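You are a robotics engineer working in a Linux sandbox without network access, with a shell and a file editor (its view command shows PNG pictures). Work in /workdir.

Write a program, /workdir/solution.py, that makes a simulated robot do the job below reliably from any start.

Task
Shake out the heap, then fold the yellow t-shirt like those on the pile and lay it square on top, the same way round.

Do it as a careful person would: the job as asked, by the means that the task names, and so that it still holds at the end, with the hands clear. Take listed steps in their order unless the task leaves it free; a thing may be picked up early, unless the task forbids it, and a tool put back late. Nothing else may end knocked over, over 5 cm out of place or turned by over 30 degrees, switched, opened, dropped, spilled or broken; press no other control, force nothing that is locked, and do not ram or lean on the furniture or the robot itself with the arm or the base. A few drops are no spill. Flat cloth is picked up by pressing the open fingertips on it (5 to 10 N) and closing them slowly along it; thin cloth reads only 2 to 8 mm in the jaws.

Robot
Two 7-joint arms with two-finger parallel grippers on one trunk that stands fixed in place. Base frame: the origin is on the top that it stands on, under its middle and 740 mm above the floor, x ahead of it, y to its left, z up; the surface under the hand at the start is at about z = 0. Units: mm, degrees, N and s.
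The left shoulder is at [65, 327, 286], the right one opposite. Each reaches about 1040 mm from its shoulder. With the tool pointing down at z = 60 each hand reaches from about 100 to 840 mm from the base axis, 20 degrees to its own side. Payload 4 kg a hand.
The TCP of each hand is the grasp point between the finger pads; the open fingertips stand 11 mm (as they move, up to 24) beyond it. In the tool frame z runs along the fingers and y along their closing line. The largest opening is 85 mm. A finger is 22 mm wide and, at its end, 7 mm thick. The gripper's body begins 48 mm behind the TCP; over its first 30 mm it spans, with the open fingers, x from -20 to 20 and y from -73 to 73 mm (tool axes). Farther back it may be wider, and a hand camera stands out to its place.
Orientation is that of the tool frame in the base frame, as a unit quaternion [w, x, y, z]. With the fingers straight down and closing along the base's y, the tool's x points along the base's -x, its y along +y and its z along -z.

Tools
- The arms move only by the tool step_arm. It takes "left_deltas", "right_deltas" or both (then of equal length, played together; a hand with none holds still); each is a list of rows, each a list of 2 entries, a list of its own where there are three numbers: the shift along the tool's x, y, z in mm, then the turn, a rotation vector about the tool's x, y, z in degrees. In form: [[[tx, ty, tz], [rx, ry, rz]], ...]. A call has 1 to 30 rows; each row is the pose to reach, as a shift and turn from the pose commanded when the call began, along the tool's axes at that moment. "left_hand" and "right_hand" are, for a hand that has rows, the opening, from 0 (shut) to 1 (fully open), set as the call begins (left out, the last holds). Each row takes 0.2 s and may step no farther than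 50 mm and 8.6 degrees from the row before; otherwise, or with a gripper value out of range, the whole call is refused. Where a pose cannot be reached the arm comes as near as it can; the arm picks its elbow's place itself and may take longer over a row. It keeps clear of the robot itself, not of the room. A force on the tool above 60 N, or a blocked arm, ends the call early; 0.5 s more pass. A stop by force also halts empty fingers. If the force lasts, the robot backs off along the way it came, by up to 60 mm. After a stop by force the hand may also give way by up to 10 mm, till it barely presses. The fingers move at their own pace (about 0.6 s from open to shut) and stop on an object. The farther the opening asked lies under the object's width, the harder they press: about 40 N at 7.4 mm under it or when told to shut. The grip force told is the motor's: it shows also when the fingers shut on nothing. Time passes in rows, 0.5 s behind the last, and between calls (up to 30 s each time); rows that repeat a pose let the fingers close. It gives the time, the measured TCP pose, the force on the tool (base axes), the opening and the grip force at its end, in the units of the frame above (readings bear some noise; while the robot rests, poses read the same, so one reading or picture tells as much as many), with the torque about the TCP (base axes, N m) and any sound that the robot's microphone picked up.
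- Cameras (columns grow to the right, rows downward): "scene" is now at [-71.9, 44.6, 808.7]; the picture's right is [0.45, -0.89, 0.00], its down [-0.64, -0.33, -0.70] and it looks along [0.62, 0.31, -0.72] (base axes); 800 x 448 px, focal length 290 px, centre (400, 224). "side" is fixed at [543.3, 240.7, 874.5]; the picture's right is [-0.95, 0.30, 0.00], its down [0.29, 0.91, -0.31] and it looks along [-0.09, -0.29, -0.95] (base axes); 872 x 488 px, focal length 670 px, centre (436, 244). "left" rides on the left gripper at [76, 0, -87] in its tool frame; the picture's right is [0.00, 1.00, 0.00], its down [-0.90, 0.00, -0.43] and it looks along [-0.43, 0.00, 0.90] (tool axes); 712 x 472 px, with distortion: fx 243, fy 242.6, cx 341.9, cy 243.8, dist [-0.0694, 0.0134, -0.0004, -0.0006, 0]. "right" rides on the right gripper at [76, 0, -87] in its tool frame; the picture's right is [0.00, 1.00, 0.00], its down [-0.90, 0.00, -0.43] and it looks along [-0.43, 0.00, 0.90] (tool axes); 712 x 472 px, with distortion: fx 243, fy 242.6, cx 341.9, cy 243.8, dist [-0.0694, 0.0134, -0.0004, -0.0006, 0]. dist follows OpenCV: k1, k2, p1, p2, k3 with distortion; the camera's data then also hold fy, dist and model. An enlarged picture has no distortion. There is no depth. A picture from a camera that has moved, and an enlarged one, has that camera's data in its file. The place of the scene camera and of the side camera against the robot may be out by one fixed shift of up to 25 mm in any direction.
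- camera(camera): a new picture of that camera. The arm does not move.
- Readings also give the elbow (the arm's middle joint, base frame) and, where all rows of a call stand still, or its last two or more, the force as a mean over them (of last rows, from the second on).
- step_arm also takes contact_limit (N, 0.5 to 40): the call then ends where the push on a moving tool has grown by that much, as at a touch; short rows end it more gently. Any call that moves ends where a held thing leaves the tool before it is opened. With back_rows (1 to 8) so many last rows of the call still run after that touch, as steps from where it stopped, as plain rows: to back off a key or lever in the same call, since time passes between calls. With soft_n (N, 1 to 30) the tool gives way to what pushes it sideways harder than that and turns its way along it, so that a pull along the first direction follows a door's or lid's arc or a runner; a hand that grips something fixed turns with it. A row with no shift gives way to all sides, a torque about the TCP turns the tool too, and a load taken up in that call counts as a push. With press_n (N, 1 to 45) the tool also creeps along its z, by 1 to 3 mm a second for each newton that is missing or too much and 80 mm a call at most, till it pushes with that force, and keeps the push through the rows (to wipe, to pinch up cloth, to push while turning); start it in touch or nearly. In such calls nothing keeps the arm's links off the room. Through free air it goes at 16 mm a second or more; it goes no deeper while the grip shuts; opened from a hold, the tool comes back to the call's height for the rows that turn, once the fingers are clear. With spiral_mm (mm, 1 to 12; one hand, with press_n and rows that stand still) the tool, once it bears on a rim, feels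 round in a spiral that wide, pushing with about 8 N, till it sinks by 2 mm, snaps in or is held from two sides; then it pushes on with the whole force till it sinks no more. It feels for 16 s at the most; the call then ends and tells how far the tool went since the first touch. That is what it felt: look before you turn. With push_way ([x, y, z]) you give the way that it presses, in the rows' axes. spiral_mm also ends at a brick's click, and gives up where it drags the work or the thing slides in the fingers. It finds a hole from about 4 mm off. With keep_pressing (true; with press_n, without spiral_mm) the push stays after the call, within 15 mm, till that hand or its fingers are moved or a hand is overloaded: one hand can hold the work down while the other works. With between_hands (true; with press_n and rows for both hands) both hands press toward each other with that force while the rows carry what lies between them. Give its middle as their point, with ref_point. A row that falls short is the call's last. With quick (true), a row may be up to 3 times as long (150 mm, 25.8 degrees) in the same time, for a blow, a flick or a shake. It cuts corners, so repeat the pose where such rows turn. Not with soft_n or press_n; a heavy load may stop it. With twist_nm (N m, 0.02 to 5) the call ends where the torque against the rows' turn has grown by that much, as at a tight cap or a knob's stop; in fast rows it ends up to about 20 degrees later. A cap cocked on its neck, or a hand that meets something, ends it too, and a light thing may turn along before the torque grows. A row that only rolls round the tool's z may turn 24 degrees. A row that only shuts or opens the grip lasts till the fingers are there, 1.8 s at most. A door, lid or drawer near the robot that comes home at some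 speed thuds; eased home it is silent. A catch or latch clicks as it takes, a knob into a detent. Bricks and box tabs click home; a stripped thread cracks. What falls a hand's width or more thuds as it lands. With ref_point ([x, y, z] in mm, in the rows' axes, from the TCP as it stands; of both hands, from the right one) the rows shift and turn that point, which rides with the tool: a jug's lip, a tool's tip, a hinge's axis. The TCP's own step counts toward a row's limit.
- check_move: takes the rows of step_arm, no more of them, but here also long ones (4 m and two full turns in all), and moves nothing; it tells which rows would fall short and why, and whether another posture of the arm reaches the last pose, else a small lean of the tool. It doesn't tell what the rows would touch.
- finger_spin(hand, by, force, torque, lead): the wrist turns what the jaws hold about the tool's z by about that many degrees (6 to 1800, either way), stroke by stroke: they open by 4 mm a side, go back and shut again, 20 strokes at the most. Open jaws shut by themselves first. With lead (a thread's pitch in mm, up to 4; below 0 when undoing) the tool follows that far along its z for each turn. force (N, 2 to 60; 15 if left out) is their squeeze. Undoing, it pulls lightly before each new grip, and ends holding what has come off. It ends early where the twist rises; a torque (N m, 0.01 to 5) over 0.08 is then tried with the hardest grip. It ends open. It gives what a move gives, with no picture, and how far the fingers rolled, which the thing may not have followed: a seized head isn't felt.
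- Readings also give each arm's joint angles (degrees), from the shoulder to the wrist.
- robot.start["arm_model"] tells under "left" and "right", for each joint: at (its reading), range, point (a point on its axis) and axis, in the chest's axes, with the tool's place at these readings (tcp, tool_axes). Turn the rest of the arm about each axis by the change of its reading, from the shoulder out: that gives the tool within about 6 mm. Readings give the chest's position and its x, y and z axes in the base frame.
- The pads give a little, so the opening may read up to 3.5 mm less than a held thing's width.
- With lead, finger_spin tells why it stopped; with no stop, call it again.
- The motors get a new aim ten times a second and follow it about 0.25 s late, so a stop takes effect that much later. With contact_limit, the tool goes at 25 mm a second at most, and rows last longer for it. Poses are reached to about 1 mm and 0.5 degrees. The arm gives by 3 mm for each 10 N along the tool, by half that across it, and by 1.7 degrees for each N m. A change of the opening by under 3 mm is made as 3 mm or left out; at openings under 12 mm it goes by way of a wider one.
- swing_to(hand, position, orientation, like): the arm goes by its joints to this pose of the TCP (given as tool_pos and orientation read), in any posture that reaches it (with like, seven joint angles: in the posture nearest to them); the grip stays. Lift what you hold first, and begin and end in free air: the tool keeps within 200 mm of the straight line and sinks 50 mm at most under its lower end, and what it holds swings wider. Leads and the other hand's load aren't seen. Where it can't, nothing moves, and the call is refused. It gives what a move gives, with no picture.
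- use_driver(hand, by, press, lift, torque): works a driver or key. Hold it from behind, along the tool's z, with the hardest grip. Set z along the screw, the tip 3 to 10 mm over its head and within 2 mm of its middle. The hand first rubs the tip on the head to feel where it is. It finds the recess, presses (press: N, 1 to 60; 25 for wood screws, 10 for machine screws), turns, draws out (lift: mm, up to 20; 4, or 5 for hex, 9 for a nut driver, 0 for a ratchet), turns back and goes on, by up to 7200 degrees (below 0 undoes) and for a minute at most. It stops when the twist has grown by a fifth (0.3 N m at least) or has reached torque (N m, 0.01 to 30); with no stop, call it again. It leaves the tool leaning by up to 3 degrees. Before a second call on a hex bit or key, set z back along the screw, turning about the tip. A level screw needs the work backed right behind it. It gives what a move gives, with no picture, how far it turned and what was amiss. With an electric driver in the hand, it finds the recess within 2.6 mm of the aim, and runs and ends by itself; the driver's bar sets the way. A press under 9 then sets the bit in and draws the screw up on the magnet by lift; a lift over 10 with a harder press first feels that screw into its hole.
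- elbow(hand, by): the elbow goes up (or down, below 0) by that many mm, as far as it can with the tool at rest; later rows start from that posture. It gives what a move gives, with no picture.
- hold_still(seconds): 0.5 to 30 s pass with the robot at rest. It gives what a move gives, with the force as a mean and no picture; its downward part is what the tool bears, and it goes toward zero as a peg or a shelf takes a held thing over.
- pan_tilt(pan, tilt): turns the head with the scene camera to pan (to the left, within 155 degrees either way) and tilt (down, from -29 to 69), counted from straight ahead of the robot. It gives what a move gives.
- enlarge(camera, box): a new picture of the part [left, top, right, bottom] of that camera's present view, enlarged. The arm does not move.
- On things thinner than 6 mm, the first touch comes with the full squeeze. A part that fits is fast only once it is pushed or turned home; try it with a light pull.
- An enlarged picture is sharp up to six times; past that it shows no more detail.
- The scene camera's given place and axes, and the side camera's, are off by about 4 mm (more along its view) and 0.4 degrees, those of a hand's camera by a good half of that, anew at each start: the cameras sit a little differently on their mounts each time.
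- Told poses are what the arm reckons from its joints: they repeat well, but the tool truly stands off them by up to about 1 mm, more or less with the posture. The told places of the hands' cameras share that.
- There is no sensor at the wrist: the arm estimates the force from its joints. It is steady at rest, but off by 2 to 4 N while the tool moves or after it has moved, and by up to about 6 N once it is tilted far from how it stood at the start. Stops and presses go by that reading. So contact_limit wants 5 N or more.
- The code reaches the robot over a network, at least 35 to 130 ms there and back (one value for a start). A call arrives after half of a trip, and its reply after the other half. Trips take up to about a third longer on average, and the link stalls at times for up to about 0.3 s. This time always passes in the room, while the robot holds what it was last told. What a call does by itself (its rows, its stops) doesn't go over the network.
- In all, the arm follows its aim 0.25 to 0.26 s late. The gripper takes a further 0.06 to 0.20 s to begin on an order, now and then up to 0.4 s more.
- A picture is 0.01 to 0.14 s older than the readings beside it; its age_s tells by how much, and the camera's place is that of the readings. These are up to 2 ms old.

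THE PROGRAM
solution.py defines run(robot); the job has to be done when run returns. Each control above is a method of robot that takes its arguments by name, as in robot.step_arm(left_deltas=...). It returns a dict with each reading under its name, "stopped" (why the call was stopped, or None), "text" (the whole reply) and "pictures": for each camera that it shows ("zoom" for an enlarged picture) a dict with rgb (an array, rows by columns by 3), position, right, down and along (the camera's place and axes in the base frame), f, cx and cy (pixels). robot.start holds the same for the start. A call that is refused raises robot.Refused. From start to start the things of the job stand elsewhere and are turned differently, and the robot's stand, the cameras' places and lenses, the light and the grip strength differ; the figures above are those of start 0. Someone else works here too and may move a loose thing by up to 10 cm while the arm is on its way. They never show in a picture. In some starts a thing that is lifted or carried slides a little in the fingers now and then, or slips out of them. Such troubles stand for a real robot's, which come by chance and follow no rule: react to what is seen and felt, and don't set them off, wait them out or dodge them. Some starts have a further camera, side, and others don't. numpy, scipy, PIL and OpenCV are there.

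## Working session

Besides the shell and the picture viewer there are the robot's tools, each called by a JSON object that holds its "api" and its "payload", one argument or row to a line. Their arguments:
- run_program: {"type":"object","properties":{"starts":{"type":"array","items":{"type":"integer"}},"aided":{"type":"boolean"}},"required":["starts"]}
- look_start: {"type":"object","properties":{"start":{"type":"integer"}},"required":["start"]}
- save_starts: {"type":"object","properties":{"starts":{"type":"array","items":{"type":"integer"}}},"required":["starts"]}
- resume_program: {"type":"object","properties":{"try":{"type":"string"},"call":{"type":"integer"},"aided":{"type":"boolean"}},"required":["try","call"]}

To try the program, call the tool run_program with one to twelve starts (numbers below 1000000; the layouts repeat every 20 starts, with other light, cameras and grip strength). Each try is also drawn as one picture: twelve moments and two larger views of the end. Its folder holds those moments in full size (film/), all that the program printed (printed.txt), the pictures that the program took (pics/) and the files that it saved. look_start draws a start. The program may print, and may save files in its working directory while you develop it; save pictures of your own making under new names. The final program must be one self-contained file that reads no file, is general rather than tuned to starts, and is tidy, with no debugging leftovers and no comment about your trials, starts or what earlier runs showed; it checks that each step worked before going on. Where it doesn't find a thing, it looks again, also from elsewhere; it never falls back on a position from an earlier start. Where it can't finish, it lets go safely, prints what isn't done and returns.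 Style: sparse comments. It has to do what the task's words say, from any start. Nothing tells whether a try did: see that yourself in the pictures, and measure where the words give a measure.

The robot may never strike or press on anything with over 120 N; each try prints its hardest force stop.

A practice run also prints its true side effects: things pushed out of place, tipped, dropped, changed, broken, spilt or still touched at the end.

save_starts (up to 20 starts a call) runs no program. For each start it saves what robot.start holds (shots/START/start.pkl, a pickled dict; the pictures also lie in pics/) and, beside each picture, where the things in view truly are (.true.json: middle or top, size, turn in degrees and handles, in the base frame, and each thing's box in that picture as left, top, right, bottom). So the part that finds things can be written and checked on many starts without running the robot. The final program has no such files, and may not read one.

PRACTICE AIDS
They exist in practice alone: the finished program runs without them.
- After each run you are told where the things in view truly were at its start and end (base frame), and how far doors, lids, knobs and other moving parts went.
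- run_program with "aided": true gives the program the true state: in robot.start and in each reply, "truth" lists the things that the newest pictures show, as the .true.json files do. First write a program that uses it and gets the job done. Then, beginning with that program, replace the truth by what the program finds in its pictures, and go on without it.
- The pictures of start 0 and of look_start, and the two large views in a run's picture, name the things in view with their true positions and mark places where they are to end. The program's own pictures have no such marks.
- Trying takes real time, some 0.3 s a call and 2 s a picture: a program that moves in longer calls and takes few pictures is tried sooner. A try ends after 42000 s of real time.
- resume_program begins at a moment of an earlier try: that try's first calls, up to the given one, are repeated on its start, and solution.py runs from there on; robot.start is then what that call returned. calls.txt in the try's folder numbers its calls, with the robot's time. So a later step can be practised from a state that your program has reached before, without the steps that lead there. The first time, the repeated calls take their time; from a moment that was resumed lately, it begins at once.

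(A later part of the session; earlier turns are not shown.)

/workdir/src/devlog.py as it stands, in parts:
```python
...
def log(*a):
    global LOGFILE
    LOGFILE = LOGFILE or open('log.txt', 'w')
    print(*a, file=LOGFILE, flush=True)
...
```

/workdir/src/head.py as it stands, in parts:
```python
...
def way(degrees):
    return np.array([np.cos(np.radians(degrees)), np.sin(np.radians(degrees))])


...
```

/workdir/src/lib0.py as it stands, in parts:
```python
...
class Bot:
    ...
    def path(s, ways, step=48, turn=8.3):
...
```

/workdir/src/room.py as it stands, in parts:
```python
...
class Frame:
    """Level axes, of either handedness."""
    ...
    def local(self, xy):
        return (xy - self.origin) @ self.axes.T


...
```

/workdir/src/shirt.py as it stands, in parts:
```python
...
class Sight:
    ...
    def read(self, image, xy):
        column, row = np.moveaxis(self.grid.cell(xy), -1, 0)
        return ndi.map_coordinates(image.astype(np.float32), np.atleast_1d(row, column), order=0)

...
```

View /tmp/s.png

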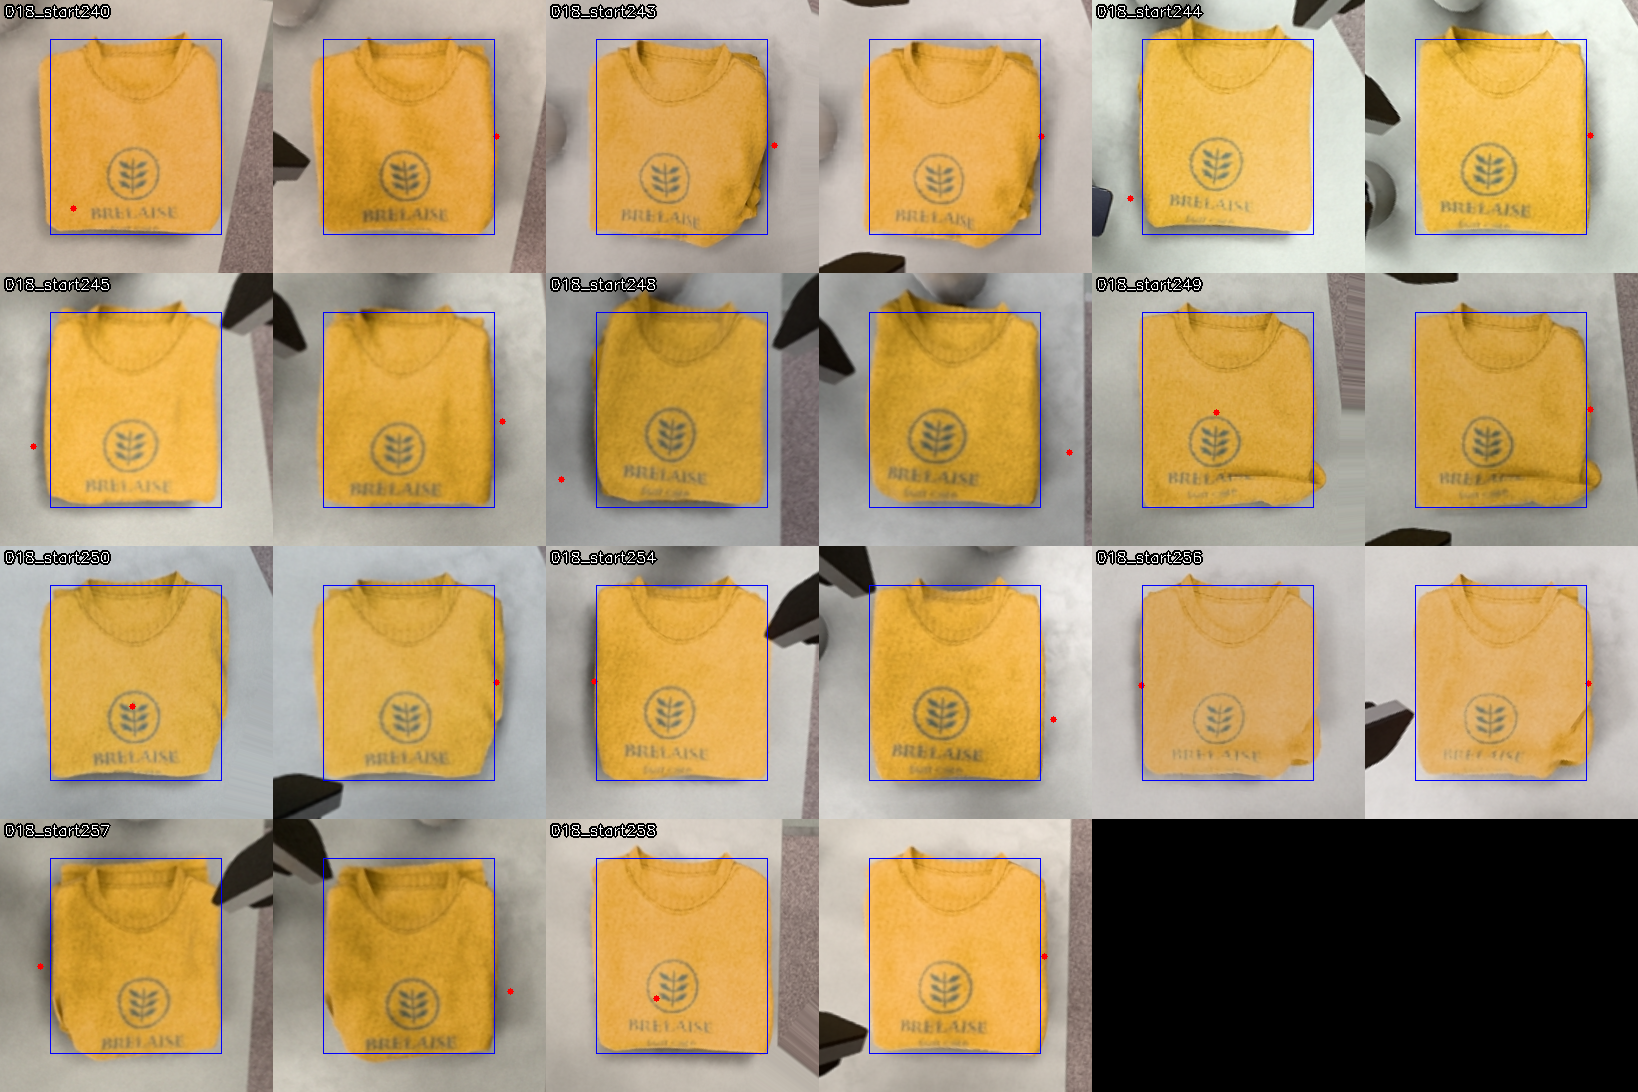

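```bash
cd /workdir && for r in 240 243 244 245 248 249 250 254 256 257 258; do python - $r <<'EOF'
import sys,re,ast,numpy as np
sys.path.insert(0,'/workdir'); import solution as S
r=sys.argv[1]; L=open(f'/workdir/runs/018_start{r}/log.txt').read()
m=re.findall(r'truth (\[\[.*?\]\]) (\[.*?\]) (\S+) (\S+) C (\[\[.*?\]\])',L)[-1]
p=ast.literal_eval(re.findall(r'TRUE PILE (.*)',L)[-1])[0]
f=S.Frame(np.array(p[0]),S.way(p[1]),S.way(p[1]+90)); 
own=np.array(ast.literal_eval(m[0]),float); neck=np.array(ast.literal_eval(m[1]),float); C=np.array(ast.literal_eval(m[4]),float)
st=re.findall(r'   stack (\S+) side (\S+)',L)[-1]
print(r,'side',st[1],'top',m[3],'open',m[2],'neck',f.local(neck[:2]).round(),neck[2],'C',np.c_[f.local(C[:,:2]),C[:,2]].round().astype(int).tolist(),'own',f.local(own[:,:2]).round().astype(int).tolist())
EOF
done; for r in 257 258; do echo == $r; grep -v '^  #' runs/018_start$r/log.txt | grep -v -E "sight|ink|neck|TRUE|^felt|^pile" | cut -c1-165; done; ls runs/018_start249/film runs/018_start249/pics | head -80; cat tools/final.py
```

```text
240 side 1 top 78.0 open 0.29 neck [  8. 115.] 52.0 C [[96, -113, 55], [99, 109, 47], [-118, 92, 51], [-116, -106, 57]] own [[-62, 48], [18, 101], [-38, -12], [-16, 31]]
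243 side 1 top 83.0 open 0.28 neck [  8. 110.] 48.0 C [[101, 93, 42], [-80, 115, 44], [-107, -116, 62], [86, -107, 58]] own [[-14, 103], [17, 84], [13, -9], [7, 25]]
244 side -1 top 85.0 open 0.29 neck [ 10. 124.] 59.0 C [[102, 109, 53], [-85, 122, 58], [-98, -110, 56], [92, -129, 56]] own [[1, 90], [47, 105], [-18, 0], [56, 33]]
245 side -1 top 80.0 open 0.28 neck [  2. 122.] 52.0 C [[94, 112, 52], [-90, 123, 52], [-109, -107, 56], [94, -117, 58]] own [[-7, 107], [33, 108], [-26, 3], [31, 0]]
248 side -1 top 77.0 open 0.28 neck [  7. 126.] 56.0 C [[101, 106, 52], [-78, 126, 52], [-93, -106, 53], [90, -123, 48]] own [[13, 104], [42, 99], [-34, 3], [54, 19]]
249 side 1 top 78.0 open 0.29 neck [  7. 120.] 44.0 C [[94, 99, 43], [-107, 116, 53], [-96, -123, 54], [123, -96, 45]] own [[-19, 91], [32, 84], [-1, -16], [15, 42]]
250 side 1 top 80.0 open 0.3 neck [  0. 123.] 57.0 C [[116, 97, 61], [-102, 115, 44], [-98, -120, 45], [88, -114, 63]] own [[-37, 113], [35, 109], [-10, 15], [-11, 18]]
254 side -1 top 74.0 open 0.29 neck [  5. 119.] 41.0 C [[97, -125, 59], [102, 107, 52], [-103, 114, 48], [-98, -117, 51]] own [[-3, 84], [60, 101], [-15, 4], [51, 31]]
256 side 1 top 90.0 open 0.28 neck [ 10. 118.] 55.0 C [[95, -101, 66], [98, 117, 46], [-96, 121, 46], [-108, -105, 46]] own [[-31, 120], [39, 98], [-21, -16], [5, 34]]
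257 side -1 top 79.0 open 0.29 neck [ -1. 101.] 51.0 C [[103, -122, 55], [90, 123, 55], [-93, 112, 44], [-68, -125, 70]] own [[11, 87], [42, 112], [-15, 3], [35, -28]]
258 side 1 top 72.0 open 0.3 neck [  4. 119.] 46.0 C [[100, -126, 64], [114, 90, 50], [-107, 112, 57], [-103, -109, 60]] own [[-20, 106], [42, 90], [-24, -5], [33, 41]]
== 257
plan tail right right 0.1 [ 210. -420.] 60
plan tail right left 0.7 [540. 140.] -120
plan tail left right 19.4 [ 450. -310.] 95
plan ends right 14.7 [ 180. -240.] 0 1.0
span 506
shirt fit 0.94 [159.  85.] [-243.  352.] up False [200. 387.] [-200.  387.] [245. 361.] [155.  21.]e [-243.  352.]right
   pairs 11.3[245. 361.][-243.  352.]1 14.5[200. 387.][-243.  352.]1 20.3[245. 361.][-200.  387.]1 21.7[200. 387.][-200.  387.]1
span 495
shirt fit 0.95 [245. 361.] [-243.  352.] up False [155.  75.] [-155.   75.] [-245.  361.]e
   pairs 25.3[155.  75.][-155.   75.]1
span 310
shirt fit 0.94 [155.  75.] [-155.   75.] up False [155.  21.]e [-155.   21.]e
   pairs 84.0[155.  21.][-155.   21.]1 105.3[155.  21.][-155.   21.]0
plan tail right left 1.2 [650.  70.] -135
plan ends left 55.2 [ 230. -200.] 15 1.0
span 504
shirt fit 0.96 [219. 379.] [-159.   91.] up False [219. 379.]left
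   pairs
plan tail left right 20.1 [ 450. -310.] 95
plan ends left 56.6 [ 210. -200.] 10 1.0
span 530
shirt fit 0.98 [195. 394.] [-111.   19.] up False [-200.  387.] [195. 394.]left [-155.   21.]e
   pairs 24.5[195. 394.][-200.  387.]1 37.5[-200.  387.][-155.   21.]1
span 446
shirt fit 0.93 [195. 394.] [-200.  387.] up True [-155.   75.] [-245.  361.]e
   waist [0.02, 0.0, 0.12, 1.0, 0.04, 0.0]
   letters -12 55
   halve 0.0 3.4 6.5
span 280
   halved [ 489. -188.] 141 length 247 skew -3.000000000000001 mark 54.0 [0.0, 0.0, 0.0, 0.009, 0.02]
   stack 11.9 side -1 gap 20 mast [49, 157, 236, 177] [402.  15.   0. -39.   4.  -3.] [538. -94.   0. -39.  -4.   3.] | [ 90. 119. 251. -41.   6.  -5.] [221.   4. 25
stack [-1. -5.] 2.2 [200. 235.] 64.0 mark [  5. -58.] out 9
== 258
plan tail right right 0.0 [ 230. -280.] 80
plan tail right left 0.4 [560. 220.] -140
plan tail left right 0.1 [240. -70.] 45
plan ends right 7.7 [260.  70.] 0 1.0
span 514
shirt fit 0.92 [159.  61.] [-237.  370.] up False [200. 387.] [245. 361.] [155.  21.]e [-237.  370.]right
   pairs 11.1[245. 361.][-237.  370.]1 11.3[200. 387.][-237.  370.]1
span 493
shirt fit 0.94 [245. 361.] [-237.  370.] up True [155.  21.] [155.  75.] [-155.   75.] [-245.  361.]e
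   waist [0.0, 0.0, 1.0, 0.98, 0.0, 0.0]
   halve 0.0 3.1 7.5
span 280
   halved [588.  72.] 127 length 247 skew 15.0 mark 58.0 [0.0, 0.15, 0.0, 0.002, 0.008]
   stack 5.1 side 1 gap 78 mast [236, 141, 236, 141] [388. 163.   0. 127.   3.  -4.] [493.  25.   0. -53.  -3.   4.] | [370. 582. 253. 136.   6.  -6.] [486. 451. 253
stack [2. 1.] -0.3 [220. 234.] 60.0 mark [-12. -42.] out 12
runs/018_start249/film:
00_0s.png
01_17s.png
02_40s.png
03_56s.png
04_75s.png
05_94s.png
06_105s.png
07_127s.png
08_152s.png
09_181s.png
10_216s.png
11_245s.png

runs/018_start249/pics:
000_left.json
000_left.png
000_right.json
000_right.png
000_scene.json
000_scene.png
000_side.json
000_side.png
006_scene.json
006_scene.png
008_left.json
008_left.png
009_right.json
009_right.png
011_left.json
011_left.png
012_right.json
012_right.png
019_right.json
019_right.png
026_side.json
026_side.png
029_side.json
029_side.png
033_side.json
033_side.png
034_right.json
034_right.png
043_side.json
043_side.png
045_side.json
045_side.png
048_side.json
048_side.png
049_left.json
049_left.png
059_side.json
059_side.png
061_side.json
061_side.png
064_side.json
064_side.png
065_right.json
065_right.png
077_side.json
077_side.png
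082_side.json
082_side.png
087_left.json
087_left.png
089_left.json
089_left.png
102_side.json
102_side.png
107_side.json
107_side.png
111_left.json
111_left.png
112_right.json
112_right.png
123_side.json
123_side.png
126_side.json
126_side.png
132_left.json
"final.py out run...: the last two pictures of each run, cropped round the pile"
import sys,re,glob,cv2,numpy as np; sys.path[:0]=['/workdir','/workdir/tools']
import solution as S; from tops import pic; from sheet import sheet
ims=[];lab=[]; N=2
for a in sys.argv[2:]:
    if a.startswith('n='): N=int(a[2:]); continue
    L=open(f'/workdir/runs/{a}/log.txt').read()
    m=re.findall(r'\npile (?:now )?\[\s*(\S+)\s+(\S+)\]',L)[-1]; c=S.vec(float(m[0]),float(m[1]),55)
    for f in sorted(glob.glob(f'/workdir/runs/{a}/pics/*.png'))[-N:]:
        p=pic(a,f.split('/')[-1][:3]); u,v=S.project(p,c); r=190*p['f']/((c-p['position'])@p['along']); k=200/r
        ims.append(cv2.warpAffine(p['rgb'][...,::-1],np.array([[k,0,200-k*u],[0,k,190-k*v]]),(400,380),flags=cv2.INTER_CUBIC)); lab.append(a[9:]+' '+p['name'])
cv2.imwrite(sys.argv[1],sheet(ims,4,400,lab))
```

```bash
cd /workdir && ls && wc -l src/*.py && cat build.sh && cat src/head.py src/devlog.py
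```

```text
build.sh
exp.sh
old
pics
runs
shots
solution.py
src
start0
tools
v
    38 src/devlog.py
    13 src/e2.py
    96 src/e3.py
    21 src/e4.py
    30 src/expbase.py
    39 src/head.py
   653 src/job.py
    83 src/lib0.py
   231 src/motion.py
   191 src/room.py
   269 src/shirt.py
   150 src/vision.py
    33 src/xh.py
    33 src/xh2.py
    42 src/xk.py
    43 src/xq.py
  1965 total
#!/bin/sh
# dev build by default; "final" strips the #DEV lines
cd /workdir/src
if [ "$1" = final ]; then cat head.py vision.py motion.py room.py shirt.py job.py | grep -v '#DEV' > ../solution.py
else cat head.py devlog.py vision.py motion.py room.py shirt.py job.py > ../solution.py; fi
import collections
import itertools

import cv2
import numpy as np
from scipy import ndimage as ndi, optimize, stats
from scipy.spatial.transform import Rotation as Rot

UP = np.array([0.0, 0.0, 1.0])


def vec(*parts):
    return np.hstack(parts).astype(float)


def norm(v):
    return np.linalg.norm(v, axis=-1)


def unit(v):
    return np.asarray(v, float) / (norm(v) + 1e-9)


def way(degrees):
    return np.array([np.cos(np.radians(degrees)), np.sin(np.radians(degrees))])


def bearing(v):
    return np.degrees(np.arctan2(v[1], v[0]))


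def across(v):
    return np.array([-v[1], v[0]])


def wrap(degrees, span=360.0):
    return (degrees + span / 2) % span - span / 2


import time, pickle, sys, traceback
np.set_printoptions(precision=0, suppress=True, linewidth=200)
LOGFILE = None; SNAP = True
def log(*a):
    global LOGFILE
    LOGFILE = LOGFILE or open('log.txt', 'w')
    print(*a, file=LOGFILE, flush=True)
class Logged:
    def __init__(s, robot):
        s.r = robot; s.start = robot.start; s.Refused = robot.Refused; s.t0 = time.time(); s.n = 0; s.truth = None; s.P_ = None
        s.keep(robot.start)
    def keep(s, r):
        T = [t for t in r.get('truth') or [] if 'own_corners' in t]
        if T: s.truth = T[0]
        P = [(np.round(t['centre'][:2]).tolist(), t.get('yaw')) for t in r.get('truth') or [] if t['name'].startswith('folded') and t['centre'][2] > 20]
        if P and P != getattr(s, 'P_', None): s.P_ = P; log('   TRUE PILE', P)
        return bool(T)
    def __getattr__(s, name):
        def call(**kw):
            L = getattr(s.r, name)(**kw); s.n += 1
            who = [f.name for f in traceback.extract_stack()[:-1] if f.name[0] not in '<_' and f.name not in ('move', 'picture', 'call', 'run', 'swing', 'go')][-2:]
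            if name in ('camera', 'enlarge'):
                if s.keep(L): log(f"  #{s.n} {name} {kw['camera']} truth", np.array(s.truth['own_corners']).astype(int).tolist(), np.array(s.truth['neck']).astype(int).tolist(), s.truth['lies_open'], s.truth['top_z'], 'C', np.array(s.truth['corners']).astype(int).tolist())
                else: log(f"  #{s.n} {name} {kw['camera']}")
            elif name == 'check_move': log(f"  #{s.n} check", {k: v for k, v in L.items() if k != 'pictures'})
            elif 'time' in L:
                ex = [l for l in L['text'].split('\n') if not l.startswith(('left_', 'right_', 'chest', 'head', 'time', 'left joints', 'right joints'))]
                n = len(kw.get('left_deltas') or kw.get('right_deltas') or [])
                hs = [h for h in ('left', 'right') if h + '_deltas' in kw or kw.get('hand') == h]
                log(f"  #{s.n} t={L['time']} {'/'.join(who)} {name if name != 'step_arm' else n}", *[f"{h[0].upper()}{vec(L[h+'_tool_pos'])} F{vec(L[h+'_ft_force'])} w{L[h+'_grip_width']} q{vec(L[h+'_joint angles'])}" for h in hs], 'STOP ' + str(L['stopped']) if L['stopped'] else '', 'NOTE ' + str(ex) if ex else '')
                if SNAP and name == 'step_arm' and (who[-1] in ('spread', 'shake', 'stack', 'take_tail') and n > 4):
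                    for c in ['side' if 'side' in s.start['pictures'] else 'scene'] + (hs[:1] if who[-1] == 'stack' else []): s.camera(camera=c)
            return L
        return call
DUMPS = [0]
def dump(sight):
    im = np.dstack([sight.known * 90 + sight.ink * 160, sight.known * 90 + sight.cloth * 120 - sight.ink * 200, sight.known * 90 + sight.cloth * 160 - sight.ink * 200]).clip(0, 255).astype(np.uint8)
    DUMPS[0] += 1; cv2.imwrite(f'sight{DUMPS[0]:02d}.png', np.ascontiguousarray(im[::-1, ::-1].transpose(1, 0, 2))); log('   sight', DUMPS[0], sight.grid.centre)
```

```bash
cd /workdir && cat src/job.py
```

```text
# ---------------------------------------------------------------- the job

ALONG_CREASE = 194.0, 20.0  # where the collar end's hand and the other one hold the halved shirt
# The hands' way over the pile that doubles both sides under: toward the held side, and above the pile's top.
TUCK = (92, 396), (11, 335), (-113, 212), (-37, 128), (55, 36), (88, 20)
PARTS = [vec(x, y) for x in np.linspace(-BODY, BODY, 6) for y in np.linspace(0, 440, 7)] + [vec(-260, 350), vec(260, 350)]
WEIGHT = [point for point in Grid((0, MIDDLE), 300, 55).xy.reshape(-1, 2) if FLAT.outside(point) < 0]
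RIM = np.vstack([np.linspace(a, b, int(norm(b - a) / 40) + 1, endpoint=False) for a, b in zip(OUTLINE, np.roll(OUTLINE, 1, 0))])
DRAG, SLIDE = 520.0, 30.0
PATIENCE = 800.0  # seconds
PATIENCE = 420.0  #DEV


class Stuck(Exception):
    pass


def middle(poses):
    return (poses[LEFT][:2] + poses[RIGHT][:2]) / 2


def apart(poses):
    return poses[LEFT][:2] - poses[RIGHT][:2]


def abreast(poses, centre, z, span, turn=0.0):
    """Both hands on a level line, turned with it from these poses; when close together, their wrists lean apart."""
    line, splay = way(bearing(apart(poses)) + turn), np.clip((290 - span) / 10, 0, 10)
    return {h: pose(centre + s * line * span / 2, z, poses[h][3] + turn, -s * line * splay) for h, s in zip(HANDS, (1, -1))}


class Folder:
    def __init__(self, robot):
        self.arms = Arms(robot)
        self.room, self.plans = None, {}
        self.gripping, self.corner = set(), dict.fromkeys(HANDS)  # the corner that each hand is taken to hold, if any
        self.over_pile, self.held_on = False, False

    # ---- looking

    def survey(self):
        arms = self.arms
        for hand in HANDS:
            arms.swing(hand, arms.plain(hand, arms.shoulder[hand][:2] + (330, 0), 420))
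        arms.now = arms.robot.pan_tilt(pan=0, tilt=55)
        pics = [arms.picture('scene')]
        for x, y in ((330, 300), (640, 200), (400, 520), (450, 130)):
            arms.move({LEFT: arms.viewpoint(LEFT, vec(x, y), 450), RIGHT: arms.viewpoint(RIGHT, vec(x, -y), 450)}, step=100)
            pics += [arms.picture(hand) for hand in HANDS]
            if len(pics) >= 5:
                self.room = Room(find_table(pics), arms)
                pile = find_pile(pics, self.room.inside)
                if pile is not None:
                    self.room.top = pile.height + 15
                    self.note_pile(pile)
                    return pics
        raise Stuck('the pile was not found')

    def feel_pile(self):
        """Takes the pile's height from a light touch."""
        arms, pile = self.arms, self.room.pile
        hand = self.nearest_hand(pile.frame.origin)
        spot = arms.plain(hand, pile.frame.origin, pile.height + 35)
        self.go({hand: at_height(spot, 250), OTHER[hand]: self.rest(OTHER[hand])}, {hand: spot}, step=70, grip={hand: 0})
        if not arms.move({hand: arms.at(hand, z=8)}, contact_limit=6):
            self.room.top = arms.tip(hand)[2]
        log('felt', arms.tip(hand), arms.force(hand))  #DEV
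        self.go({hand: arms.at(hand, z=250)}, step=100)

    def note_pile(self, pile):
        self.room.put_pile(pile)
        self.plans = {}
        log('pile', pile.frame.origin, round(bearing(pile.frame.y)), pile.size, pile.height, 'table', self.room.offsets, bearing(self.room.normals[0]))  #DEV

    def view(self, centre, aside=130):
        """Pictures from above this place, by the hands that are free."""
        arms, pics = self.arms, []
        if self.gripping:
            (holder,) = self.gripping
            hand = OTHER[holder]
            centre = centre + 50 * unit(centre - arms.pose[holder][:2])
            stops = [{hand: arms.viewpoint(hand, centre + k * way(arms.heading(hand, centre)), beside=arms.pose[holder])} for k in (-110, 70)]
        else:
            stops = [{h: arms.viewpoint(h, centre + (0, aside * s)) for h, s in zip(HANDS, (1, -1))}]
        for stop in stops:
            self.go(stop, step=100, grip={h: 85 for h in stop})
            pics += [arms.picture(hand) for hand in stop]
        self.watch_pile(pics)
        return pics

    def look(self, centre, z=3):
        sight = Sight(self.view(centre), self.room, centre, z)
        dump(sight)  #DEV
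        if len(sight.points) < 500:
            raise Lost('the shirt is not where it was laid')
        return sight

    def watch_pile(self, pics):
        """Finds the pile anew if bare table shows where it stood."""
        pile = self.room.pile
        grid = Grid(pile.frame.origin, 170, 4)
        top = pile.distance(grid.xy) < -12
        views = [look_down(pic, grid, pile.height) for pic in pics]
        bare = [(top & seen & ~solid(yellow(rgb), 1)).sum() / top.sum() for rgb, seen in views if seen[top].mean() > .6]
        if bare and min(bare) > .06 and not self.gripping:
            self.measure_pile()

    def view_pile(self):
        """Pictures from above the pile's two sides."""
        arms, frame = self.arms, self.room.pile.frame
        near = self.nearest_hand(frame.origin)
        pics = []
        self.go({OTHER[near]: self.rest(OTHER[near])}, step=100)
        for aside in (-110, 110):
            self.go({near: arms.viewpoint(near, frame(aside, 0), 340)}, step=100, grip={near: 85})
            pics.append(arms.picture(near))
        return pics

    def measure_pile(self):
        old = self.room.pile
        pile = find_pile(self.view_pile(), self.room.inside, old)
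        log('pile now', *([pile.frame.origin, round(bearing(pile.frame.y), 1), pile.size, pile.height] if pile else []))  #DEV
        if pile is not None and np.abs(pile.size - old.size).max() < 16:
            if norm(pile.frame.origin - old.frame.origin) > 20:
                self.note_pile(pile)
            self.room.pile = pile

    # ---- gripping

    def nearest_hand(self, xy):
        return min(HANDS, key=lambda h: self.room.cost(('low', h), xy) + norm(xy - self.room.bases[h]) / 100)

    def rest(self, hand):
        return self.arms.plain(hand, self.room.rest(hand), 330)

    def go(self, *ways, **options):
        """A move that keeps above the pile and clear of the other arm, and makes sure that the cloth is still held."""
        arms, fine, at = self.arms, [], dict(self.arms.pose)
        for goal in ways:
            path = [{h: at[h] + (p - at[h]) * k for h, p in goal.items()} for k in np.linspace(0, 1, 13)[1:]]
            low = [w for w in path if any(p[2] < self.room.floor(p[:2]) for p in w.values())]
            fine += [{h: at_height(p, max(p[2], self.room.floor(p[:2]))) for h, p in w.items()} for w in low[::2] + [goal]]
            at.update(goal)
        if arms.least_gap({}, *fine) < min(2, arms.gap({}) - 3):
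            log('   gap', arms.least_gap({}, *fine), arms.pose, fine[-1], [f.name for f in traceback.extract_stack()[-4:-1]])  #DEV
            raise Lost('the arms would meet')
        arrived = arms.move(*fine, **options)
        held = {h for h in self.gripping if arms.width(h) > 1}
        if held != self.gripping:
            self.gripping = held
            raise Lost('the cloth slipped out')
        if not arrived and 'contact_limit' not in options:
            raise Lost('a hand did not get there')

    def wrist(self, hand, yaws, xy, turn=0.0, later=None):
        """Of these yaws, the one that leaves the wrist most room here and, turned, at a later place; and its largest twist."""
        now = self.arms.heading(hand, xy)
        then = now if later is None else self.arms.heading(hand, later)
        yaws = [now + wrap(yaw - now) + k for yaw in yaws for k in (0, -360, 360)]
        twist, yaw = min((max(abs(y - now) + 10, abs(y + turn - then)), y) for y in yaws)
        return np.clip(yaw, now - WRIST_PLAY, now + WRIST_PLAY), twist

    def stance(self, hand, xy, yaws, turn=0.0, later=None, lean=(0, 0)):
        """The pose for a pinch with both fingertips level."""
        heading, (yaw, _) = self.arms.heading(hand, xy), self.wrist(hand, yaws, xy, turn, later)
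        for share in np.linspace(0, 1, 7):
            facing = yaw + share * wrap(heading - yaw, 180)
            p = pose(xy, 0, facing, way(facing) * (way(facing) @ lean))
            reaching = self.arms.reaching_lean(hand, p, along=facing, limit=14 + 36 * share)
            if reaching is not None:
                return pose(xy, 0, facing, reaching)
        return pose(xy, 0, heading)

    def pinch(self, spots, inward, thickness=3.0, opening=OPENING):
        """Presses the open fingertips on the cloth and shuts them; a hand that misses tries farther inward."""
        arms = self.arms
        for hand in spots:
            self.corner[hand] = None
            arms.settle(hand, 70)
        for _ in range(3):
            self.go({h: at_height(p, max(85 + thickness, .5 * arms.pose[h][2])) for h, p in spots.items()},
                    step=100, grip={h: opening for h in spots})
            for hand in spots:
                arms.settle(hand, 45)
            if min(self.room.pile.distance(p[:2]) for p in spots.values()) < 50:
                self.go({h: arms.at(h, z=max(self.room.top + 18, thickness + 20)) for h in spots})
                self.go({h: arms.at(h, z=thickness + 1) for h in spots}, contact_limit=10)
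            else:
                self.go({h: arms.at(h, z=thickness + 14) for h in spots}, {h: arms.at(h, z=thickness + 1) for h in spots})
            for _ in range(4):
                arms.move(*[{h: arms.at(h, z=arms.tip(h)[2]) for h in spots}] * 2, press_n=7)
                if all(arms.tip(h)[2] < 6 or arms.force(h)[2] > 3 for h in spots):
                    break
            arms.move(*[{h: arms.at(h, z=arms.tip(h)[2]) for h in spots}] * 3, press_n=7, grip={h: 0 for h in spots})
            arms.move({h: arms.at(h, z=arms.tip(h)[2] + 6) for h in spots})
            self.gripping |= {h for h in spots if arms.width(h) > 1}
            spots = {h: pose(p[:2] + inward[h] * 8, 0, p[3], p[4:]) for h, p in spots.items() if h not in self.gripping}
            if not spots:
                return
            self.go({h: arms.at(h, z=arms.pose[h][2] + 50) for h in spots})
        raise Lost('the cloth could not be pinched')

    def release(self, hands=HANDS, slide=0, opening=36, rise=3):
        """Opens the jaws; a slide then unrolls the edge that they held."""
        arms = self.arms
        self.gripping -= set(hands)
        arms.move(grip={h: opening for h in hands})
        slid = {h: arms.at(h, arms.pose[h][:2] + slide, arms.pose[h][2] + rise) for h in hands}
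        away = unit(apart(arms.pose)) * np.clip(280 - self.span(), 0, 120)
        ends = [{h: p + pose(away * (share - (h == RIGHT)), 90, 0) for h, p in slid.items()} for share in (.5, 0, 1)]
        self.go(slid, min(ends, key=lambda end: sum(self.room.cost(('high', h), p[:2]) for h, p in end.items()) // 3))

    def drop(self, hand):
        self.gripping.remove(hand)
        self.arms.move(grip={hand: 85})

    def span(self):
        return norm(apart(self.arms.pose))

    def pair(self, centre, z, span, turn=0.0):
        return abreast(self.arms.pose, centre, z, span, turn)

    def carry(self, centre, z, span, line):
        """Lifts what both hands hold, and takes it to this place and line."""
        start, first = middle(self.arms.pose), max(self.span(), 260)
        turn = wrap(bearing(line) - 90) - wrap(bearing(apart(self.arms.pose)) - 90)
        shares = zip((0, .2, .4, .6, .8, 1), (.35, .65, .85, 1, 1, 1))
        self.go(*[self.pair(start + (centre - start) * k, z * up, first + (span - first) * k, turn * k) for k, up in shares], step=70)
        for hand in HANDS:
            self.arms.raise_elbow(hand)

    # ---- from a heap to an open shirt

    def take_heap(self, xy):
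        """Looks again from nearer, and takes the top of the heap."""
        arms, hand = self.arms, min(HANDS, key=lambda h: self.room.cost(('low', h), xy) + 3 * (h == LEFT))
        self.go({hand: arms.viewpoint(hand, xy, 330), OTHER[hand]: self.rest(OTHER[hand])}, step=100)
        pics = [arms.picture(hand)]
        self.watch_pile(pics)
        sight = Sight(pics, self.room, xy, 35, 300)
        if len(sight.points) < 1000:
            raise Lost('the heap is not where it was')
        xy = sight.points.mean(0)
        self.go({hand: arms.plain(hand, xy, 170), OTHER[hand]: self.rest(OTHER[hand])}, step=100)
        for z in (62, 30):
            self.go({hand: arms.plain(hand, xy, z)}, grip={hand: 60})
            arms.move(grip={hand: 0})
            arms.move({hand: arms.at(hand, z=z + 40)})
            if arms.width(hand) > 1:
                self.gripping.add(hand)
                return
            arms.move(grip={hand: 60})
        raise Lost('the heap could not be taken')

    def take_corner(self, corners):
        """Pinches one of these corners with one hand, if either can."""
        options = [(self.room.cost(('pinch', h), c.place) + c.flaw + 6 * (c.point[1] > MIDDLE), h, c) for c in corners for h in HANDS]
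        cost, hand, corner = min(options, key=lambda option: option[0], default=(np.inf, None, None))
        if cost < 24:
            self.go({OTHER[hand]: self.rest(OTHER[hand])}, step=100)
            self.pinch({hand: self.stance(hand, corner.place, bearing(corner.inward) + vec(0, 180))}, {hand: corner.inward}, 4, 42)
            self.corner[hand] = corner.point

    def take_middle(self, sight, centre, crease=vec(1, 0)):
        """Pinches the cloth near this place with one hand, with the jaws across the crease."""
        depth = ndi.distance_transform_edt(sight.cloth)[sight.cloth] * sight.grid.res
        centre = centre + crease * self.room.chance.uniform(-35, 35)
        costs = {h: self.room.cost(('pinch', h), sight.points) + 3 * short(depth, 24) + (norm(sight.points - centre) / 30) ** 2 for h in HANDS}
        hand = min(HANDS, key=lambda h: costs[h].min() + 3 * (h == LEFT))
        spot = sight.points[costs[hand].argmin()]
        self.go({OTHER[hand]: self.rest(OTHER[hand])}, step=100)
        self.pinch({hand: self.stance(hand, spot, bearing(crease) + vec(0, 180))}, {hand: unit(sight.points.mean(0) - spot)}, 14, 46)

    def take_anywhere(self):
        """Takes the shirt from wherever it lies, on the table or on the pile."""
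        arms, room, on_pile = self.arms, self.room, self.over_pile
        centre, self.over_pile = room.pile.frame.origin, False
        for place in [centre] if on_pile else np.array([(480, 0), (480, 330), (400, -380), (680, 0), (250, 0)]):
            points = Sight(self.view(place, 170), room, place, 15, 560).points
            if len(points) > (4000 if on_pile else 1000):
                sight = self.look(points.mean(0), 10)
                return self.take_middle(sight, sight.points.mean(0))
        if not on_pile:
            raise Stuck('the shirt is not on the table')
        hand = self.nearest_hand(centre)
        self.go({OTHER[hand]: self.rest(OTHER[hand])}, step=100)
        self.pinch({hand: self.stance(hand, centre, [arms.heading(hand, centre)])}, {hand: room.pile.frame.x * 3}, room.top + 10, 46)
< truncated lines 288-399 >
...), repeat=len(holds)):
            choice = [(h, hold.place, [yaw], turn, later) for (h, (hold, later)), yaw in zip(holds.items(), yaws)]
            spots = {h: self.stance(h, *rest) for h, *rest in choice}
            twists = vec(*[self.wrist(h, yaw, xy, *rest)[1] for h, xy, yaw, *rest in choice])
            options.append((twists.sum() / 100 + short(-twists, -WRIST_PLAY).sum() / 4 + short(self.arms.gap(spots), 35), spots))
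        spots = min(options, key=lambda option: option[0])[1]
        flat = all(hold.flat for hold, _ in holds.values())
        self.pinch(spots, {h: hold.inward for h, (hold, _) in holds.items()}, *((3, OPENING) if flat else (5, 44)))

    def best_pair(self, shirt, face_up):
        """The two holds by which the shirt is best laid again, the frame for that, and whether it will lie face up."""
        pairs, options = [], []
        for left, right in itertools.permutations(self.holds(shirt), 2):
            hung = hanging(left.point, right.point)
            free = all(hung.local(w)[0] > 0 and single(hung, w, 30) for w in WAIST)
            if left.hand != RIGHT and right.hand != LEFT and norm(left.point - right.point) > 295 and free:
                cost = sum(self.room.cost(('pinch', h), hold.place) for h, hold in zip(HANDS, (left, right)) if hold.hand is None)
                cost += self.room.crowding(vec(left.place, 0), vec(right.place, 0)) + left.flaw + right.flaw + 15 * min(np.abs(hung.y))
                cost += 5 * (hung.origin[1] < 100)
                pairs.append((cost, left, right, hung))
        for cost, left, right, hung in sorted(pairs, key=lambda pair: pair[0])[:4]:
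            far = max(HEM, ARM, key=lambda p: hung.local(p * [0, 1])[0])
            for up, (a, b), flaw in ((True, WAIST, 0), (False, (far, far * [-1, 1]), 22)):
                if cost + flaw < min([option[0] for option in options] + [45]):
                    sense = hung.sense * shirt.frame.sense * (1 if up == face_up else -1)
                    more, lay = self.plan(left.point, right.point, [sense], [(a, b), (b, a)])
                    options.append((cost + flaw + more, left, right, lay, up))
        options.sort(key=lambda option: option[0])
        log('   pairs', *[f'{o[0]:.1f}{o[1].point}{o[2].point}{o[4]:d}' for o in options[:5]])  #DEV
        at_best, _ = self.plan(ARM, ARM * [-1, 1], (1, -1), [WAIST, WAIST[::-1]])
        return options[0][1:] if options and options[0][0] < at_best + 40 else None

    # ---- folding

    def collar_hand(self):
        return LEFT if self.room.pile.frame.y[1] > 0 else RIGHT

    def crease(self, frame, side, x, shift=0.0):
        """Both hands' places on a line along the frame's y, x to this side of its middle."""
        top = self.collar_hand()
        return {h: frame(0, y + shift) + across(frame.y) * side * x for h, y in zip((top, OTHER[top]), ALONG_CREASE)}

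    def tuck_cost(self, side):
        frame = self.room.pile.frame
        high, low = (self.crease(frame, side, x, -MIDDLE / 2) for x in (TUCK[2][0], TUCK[-1][0] + 20))
        return sum(.2 * self.room.cost(('high', h), high[h]) + self.room.cost(('high', h), low[h]) * .3 for h in HANDS) + 3 * (across(frame.y)[0] * side > 0)

    def halve(self, shirt):
        """Takes the shirt up by its waist and lays it with the collar half on top; None if that cannot be done yet."""
        frame, waist = shirt.frame, shirt.waist()
        if waist is None:
            return None
        left, right = sorted(waist, key=lambda hold: -hold.place[1])
        level = Frame(vec(0, MIDDLE), vec(frame.sense, 0), vec(0, 1))
        plans = []
        for side in (1, -1):
            spots, sense = self.crease(level, side * frame.sense, SIDE_CREASE), hanging(left.point, right.point).sense * frame.sense
            cost, lay = self.plan(left.point, right.point, [sense], [(spots[LEFT], spots[RIGHT])])
            plans.append((cost + self.tuck_cost(side), lay))
        lay = min(plans, key=lambda plan: plan[0])[1]
        log('   halve', round(self.reach_cost(left.place, right.place), 1), *[round(c, 1) for c, _ in plans])  #DEV
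        if lay is None or self.reach_cost(left.place, right.place) > 20:
            return None
        self.let_go(shirt.lay)
        self.take_pair(left, right, lay)
        self.spread(lay, MIDDLE + 3, norm(left.point - right.point), shake=25)
        return lay

    def tuck_plan(self, frame, length, side, facings, splay, along):
        """The cost of stacking by this side, the poses for the pinch, the way to above the pile, and the way down."""
        arms, pile = self.arms, self.room.pile
        turn, starts = wrap(bearing(pile.frame.y) - bearing(frame.y)), self.crease(frame, side, SIDE_CREASE)
        path = [(self.crease(pile.frame, side, x, 5 - length / 2), self.room.top + z) for x, z in TUCK]
        cost, spots, tuck = self.reach_cost(starts[LEFT], starts[RIGHT]) + self.tuck_cost(side) + splay / 8, {}, [{} for _ in path]
        for hand, facing, sign in zip(HANDS, facings, (-1, 1)):
            yaw = bearing(frame.y) + facing
            spots[hand] = self.stance(hand, starts[hand], [yaw], turn, path[-1][0][hand], sign * 5 * unit(apart(starts)))
            cost += (wrap(spots[hand][3] - yaw) / 10) ** 2
            for poses, (at, z) in zip(tuck, path):
                p = pose(at[hand], z, spots[hand][3] + turn, sign * splay * unit(apart(at)))
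                poses[hand] = arms.reachable(hand, arms.reachable(hand, p, along, 45))
                cost += ((poses[hand][3] - p[3]) / 14) ** 2 + norm(poses[hand][4:]) / 100
                # Cloth hangs to the side that the fingers lean to.
                poses[hand][:2] -= pile.frame.x * (pile.frame.x @ poses[hand][4:]) * min(z / 600, .35)
            slid = tuck[-1][hand] + pose(across(pile.frame.y) * side * SLIDE, 0, 0)
            cost += .5 * short(min(arms.from_mast(hand, p) for p in (tuck[2][hand], slid)), 25)
        start, span = middle(spots) - across(frame.y) * side * 50, norm(apart(spots))
        carry = [abreast(spots, start, 250, span)]
        carry += [abreast(spots, start + (middle(tuck[0]) - start) * k, path[0][1] + 5, span, turn * k) for k in np.linspace(0, 1, 6)[:-1]]
        return cost, side, spots, carry + tuck[:1], tuck

    def stack(self, frame, length):
        """Takes both layers at one side's crease, and doubles both sides under as it lays the shirt on the pile."""
        arms, pile, top = self.arms, self.room.pile, self.collar_hand()
        choices = itertools.product((1, -1), itertools.product((0, 180), repeat=2), (8, 18), (None, bearing(pile.frame.x)))
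        best = 60, None
        for cost, side, spots, carry, tuck in sorted((self.tuck_plan(frame, length, *choice) for choice in choices), key=lambda plan: plan[0]):
            if cost < best[0]:
                gap = arms.least_gap(spots, *carry, *tuck)
                best = min(best, (cost + short(gap, 30) + 60 * (gap < 4), side, spots, carry, tuck), key=lambda plan: plan[0])
        if best[1] is None:
            return False
        cost, side, spots, carry, tuck = best
        log('   stack', round(cost, 1), 'side', side, 'gap', round(arms.least_gap(spots, *carry, *tuck)), 'mast', [round(arms.from_mast(h, t[h])) for t in (tuck[2], tuck[-1]) for h in HANDS], *spots.values(), '|', *tuck[2].values(), '|', *tuck[-1].values())  #DEV
        self.pinch(spots, {top: -frame.y, OTHER[top]: frame.y}, thickness=6)
        self.go(*carry, step=70)
        self.over_pile = True
        for hand in HANDS:
            arms.raise_elbow(hand)
        self.go(*tuck[:1] * 3, *tuck[1:3], step=28)
        self.go(*tuck[3:], step=32)
        self.release(slide=across(pile.frame.y) * side * SLIDE, opening=28, rise=1)
        self.pat()
        return True

    def pat(self):
        """Presses down the two corners at which the creases cross."""
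        arms, frame = self.arms, self.room.pile.frame
        hand = self.nearest_hand(frame(0, -80))
        self.go({OTHER[hand]: self.rest(OTHER[hand])}, step=100)
        for x in (-82, 82):
            spots = [at_height(self.stance(hand, frame(x, -85), bearing(frame.x) + turns), self.room.top + 14) for turns in (vec(0, 180), vec(90, 270))]
            spot = max(spots, key=lambda p: min(arms.from_mast(hand, p), 25))
            self.go({hand: at_height(spot, self.room.top + 80)}, step=70, grip={hand: 30})
            self.go({hand: spot}, {hand: spot}, step=25)
            self.go({hand: at_height(spot, self.room.top + 80)})

    def stacked(self):
        """Whether the pile is now higher by one shirt, square, and hardly larger."""
        pile, pics = self.room.pile, self.view_pile()
        stack = find_pile(pics, self.room.inside, Pile(*pile.frame.origin, bearing(pile.frame.y), *pile.size, pile.height + 18))
        if stack is None:
            log('stack none')  #DEV
            return False
        turn, offset = wrap(bearing(stack.frame.y) - bearing(pile.frame.y)), pile.frame.local(stack.frame.origin)
        log('stack', offset, round(turn, 1), stack.size, stack.height, 'mark', stack.frame.local(stack.mark), 'out', round(stack.sticking_out))  #DEV
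        return (stack.height > self.room.top + 4 and abs(turn) < 10 and (stack.size < pile.size + 31).all() and np.abs(offset).max() < 22
                and abs(stack.frame.local(stack.mark)[0]) < 28 and stack.sticking_out < 18)

    # ---- the whole job

    def shake_out(self):
        """From a hold by one hand, goes from end to end until the hands have a sleeve and the hem, and lays the shirt out by them."""
        self.over_pile = False
        while len(self.gripping) == 1:
            (hand,) = self.gripping
            self.take_tail(hold_on=self.corner[hand] is not None)
            if self.corner[hand] is SHOULDER and len(self.gripping) == 2:
                self.drop(hand)
        shirt = self.spread_by_ends(max(HANDS, key=lambda h: self.corner[h][1]))
        return shirt, shirt.face_up()

    def take_anew(self, shirt):
        """Gets one hand on a sure corner, or else on the shirt's middle; a hold is not kept twice running."""
        holds = self.holds(shirt)
        held = [hold for hold in holds if hold.hand and hold.flaw < 3 and shirt.fit > .9]
        self.held_on = bool(held) and not self.held_on
        if self.held_on:
            self.corner[held[0].hand] = held[0].point
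            return
        self.let_go(shirt.lay)
        self.take_corner([hold for hold in holds if not hold.hand and (hold.point[1] < 50 or hold.flat and hold.point[1] > MIDDLE)])
        if not self.gripping:
            centre = shirt.flap(vec(0, MIDDLE))(0, MIDDLE) if shirt.fit > .85 else shirt.sight.points.mean(0)
            self.take_middle(shirt.sight, centre, shirt.lay.y)

    def advance(self, shirt, face_up):
        """One more step from the way the shirt lies; gives the way it lies then, or None once it is on the pile."""
        log('shirt fit', round(shirt.fit, 2), *shirt.grips, 'up', face_up, *[f'{h.point}{h.hand or ("" if h.flat else "e")}' for h in self.holds(shirt)])  #DEV
        lay = self.halve(shirt) if face_up else None
        if lay is not None:
            self.measure_pile()
            halved = Halved(self.look(lay(100, 0), 6), lay)
            if halved.neat() and self.stack(halved.frame, halved.length):
                return None
            self.vary()
            shirt = Shirt(halved.sight, lay, norm(WAIST[0] - WAIST[1]), tuple(WAIST))
            face_up = shirt.face_up()
        choice = self.best_pair(shirt, face_up)
        if choice is None:
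            self.vary()
            self.take_anew(shirt)
            return self.shake_out()
        left, right, lay, up = choice
        if not (left.hand or right.hand):
            self.let_go(shirt.lay)
        depth = hanging(left.point, right.point).local(OUTLINE)[:, 0].max()
        self.take_pair(left, right, lay)
        self.corner = {h: hold.point if hold.flaw < 3 else None for h, hold in zip(HANDS, (left, right))}
        span = self.spread(lay, depth, self.span() if left.flat and right.flat else None)
        shirt = Shirt(self.look(lay(depth / 2, 0)), lay, span, (left.point, right.point))
        return shirt, shirt.face_up(up)

    def vary(self):
        """Lets chance into the plans, so that what has failed is not repeated in just the same way."""
        self.room.whim, self.plans = min(self.room.whim + 2, 8), {}

    def recover(self):
        """Brings the arms back to their usual posture, with at most one of them holding the shirt."""
        arms = self.arms
        self.vary()
        self.gripping = {h for h in self.gripping if arms.width(h) > 1}
        if len(self.gripping) == 2:
            hand = max(HANDS, key=arms.swivel)
            self.gripping.remove(hand)
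            arms.move(grip={hand: 45})
        away = unit(apart(arms.pose)) * np.clip((300 - self.span()) / 2, 0, 70)
        arms.move({h: p + pose(away if h == LEFT else -away, max(280 - p[2], 0), 0) for h, p in arms.pose.items()}, step=70)
        for hand in sorted(HANDS, key=lambda h: -arms.least_gap({}, {h: self.rest(h)})):
            if hand not in self.gripping or arms.swivel(hand) > 45:
                arms.move({hand: self.rest(hand)}, step=70)
            arms.settle(hand, 45)

    def work(self):
        heap = Sight(self.survey()[1:], self.room, (450, 0), 35, 700).points
        felt, state = False, None
        while True:
            try:
                if self.over_pile and not self.gripping and self.stacked():
                    return
                if self.arms.now['time'] > PATIENCE:
                    raise Stuck('the shirt is not folded and stacked')
                if not felt:
                    felt = True
                    self.feel_pile()
                if len(heap) > 1000:
                    heap, centre = [], heap.mean(0)
                    self.take_heap(centre)
                if not (state or self.gripping):
                    self.take_anywhere()
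                state = self.advance(*state) if state else self.shake_out()
            except (Lost, self.arms.robot.Refused) as trouble:
                log('LOST', trouble)  #DEV
                state = None
                self.recover()

    def withdraw(self):
        """Puts down whatever is still held, and takes the hands clear one after the other."""
        arms, held = self.arms, list(self.gripping)
        self.gripping = set()
        if held:
            arms.move({h: arms.at(h, z=min(arms.pose[h][2], 120)) for h in held}, contact_limit=15)
            arms.move(grip={h: 60 for h in held})
        for hand in HANDS:
            arms.move({hand: arms.at(hand, z=max(arms.pose[hand][2], 250))}, {hand: self.rest(hand)}, step=100)


def run(robot):
    robot = Logged(robot)  #DEV
    folder = Folder(robot)
    try:
        folder.work()
    except Stuck as trouble:
        print('Not done:', trouble)
    folder.withdraw()
```

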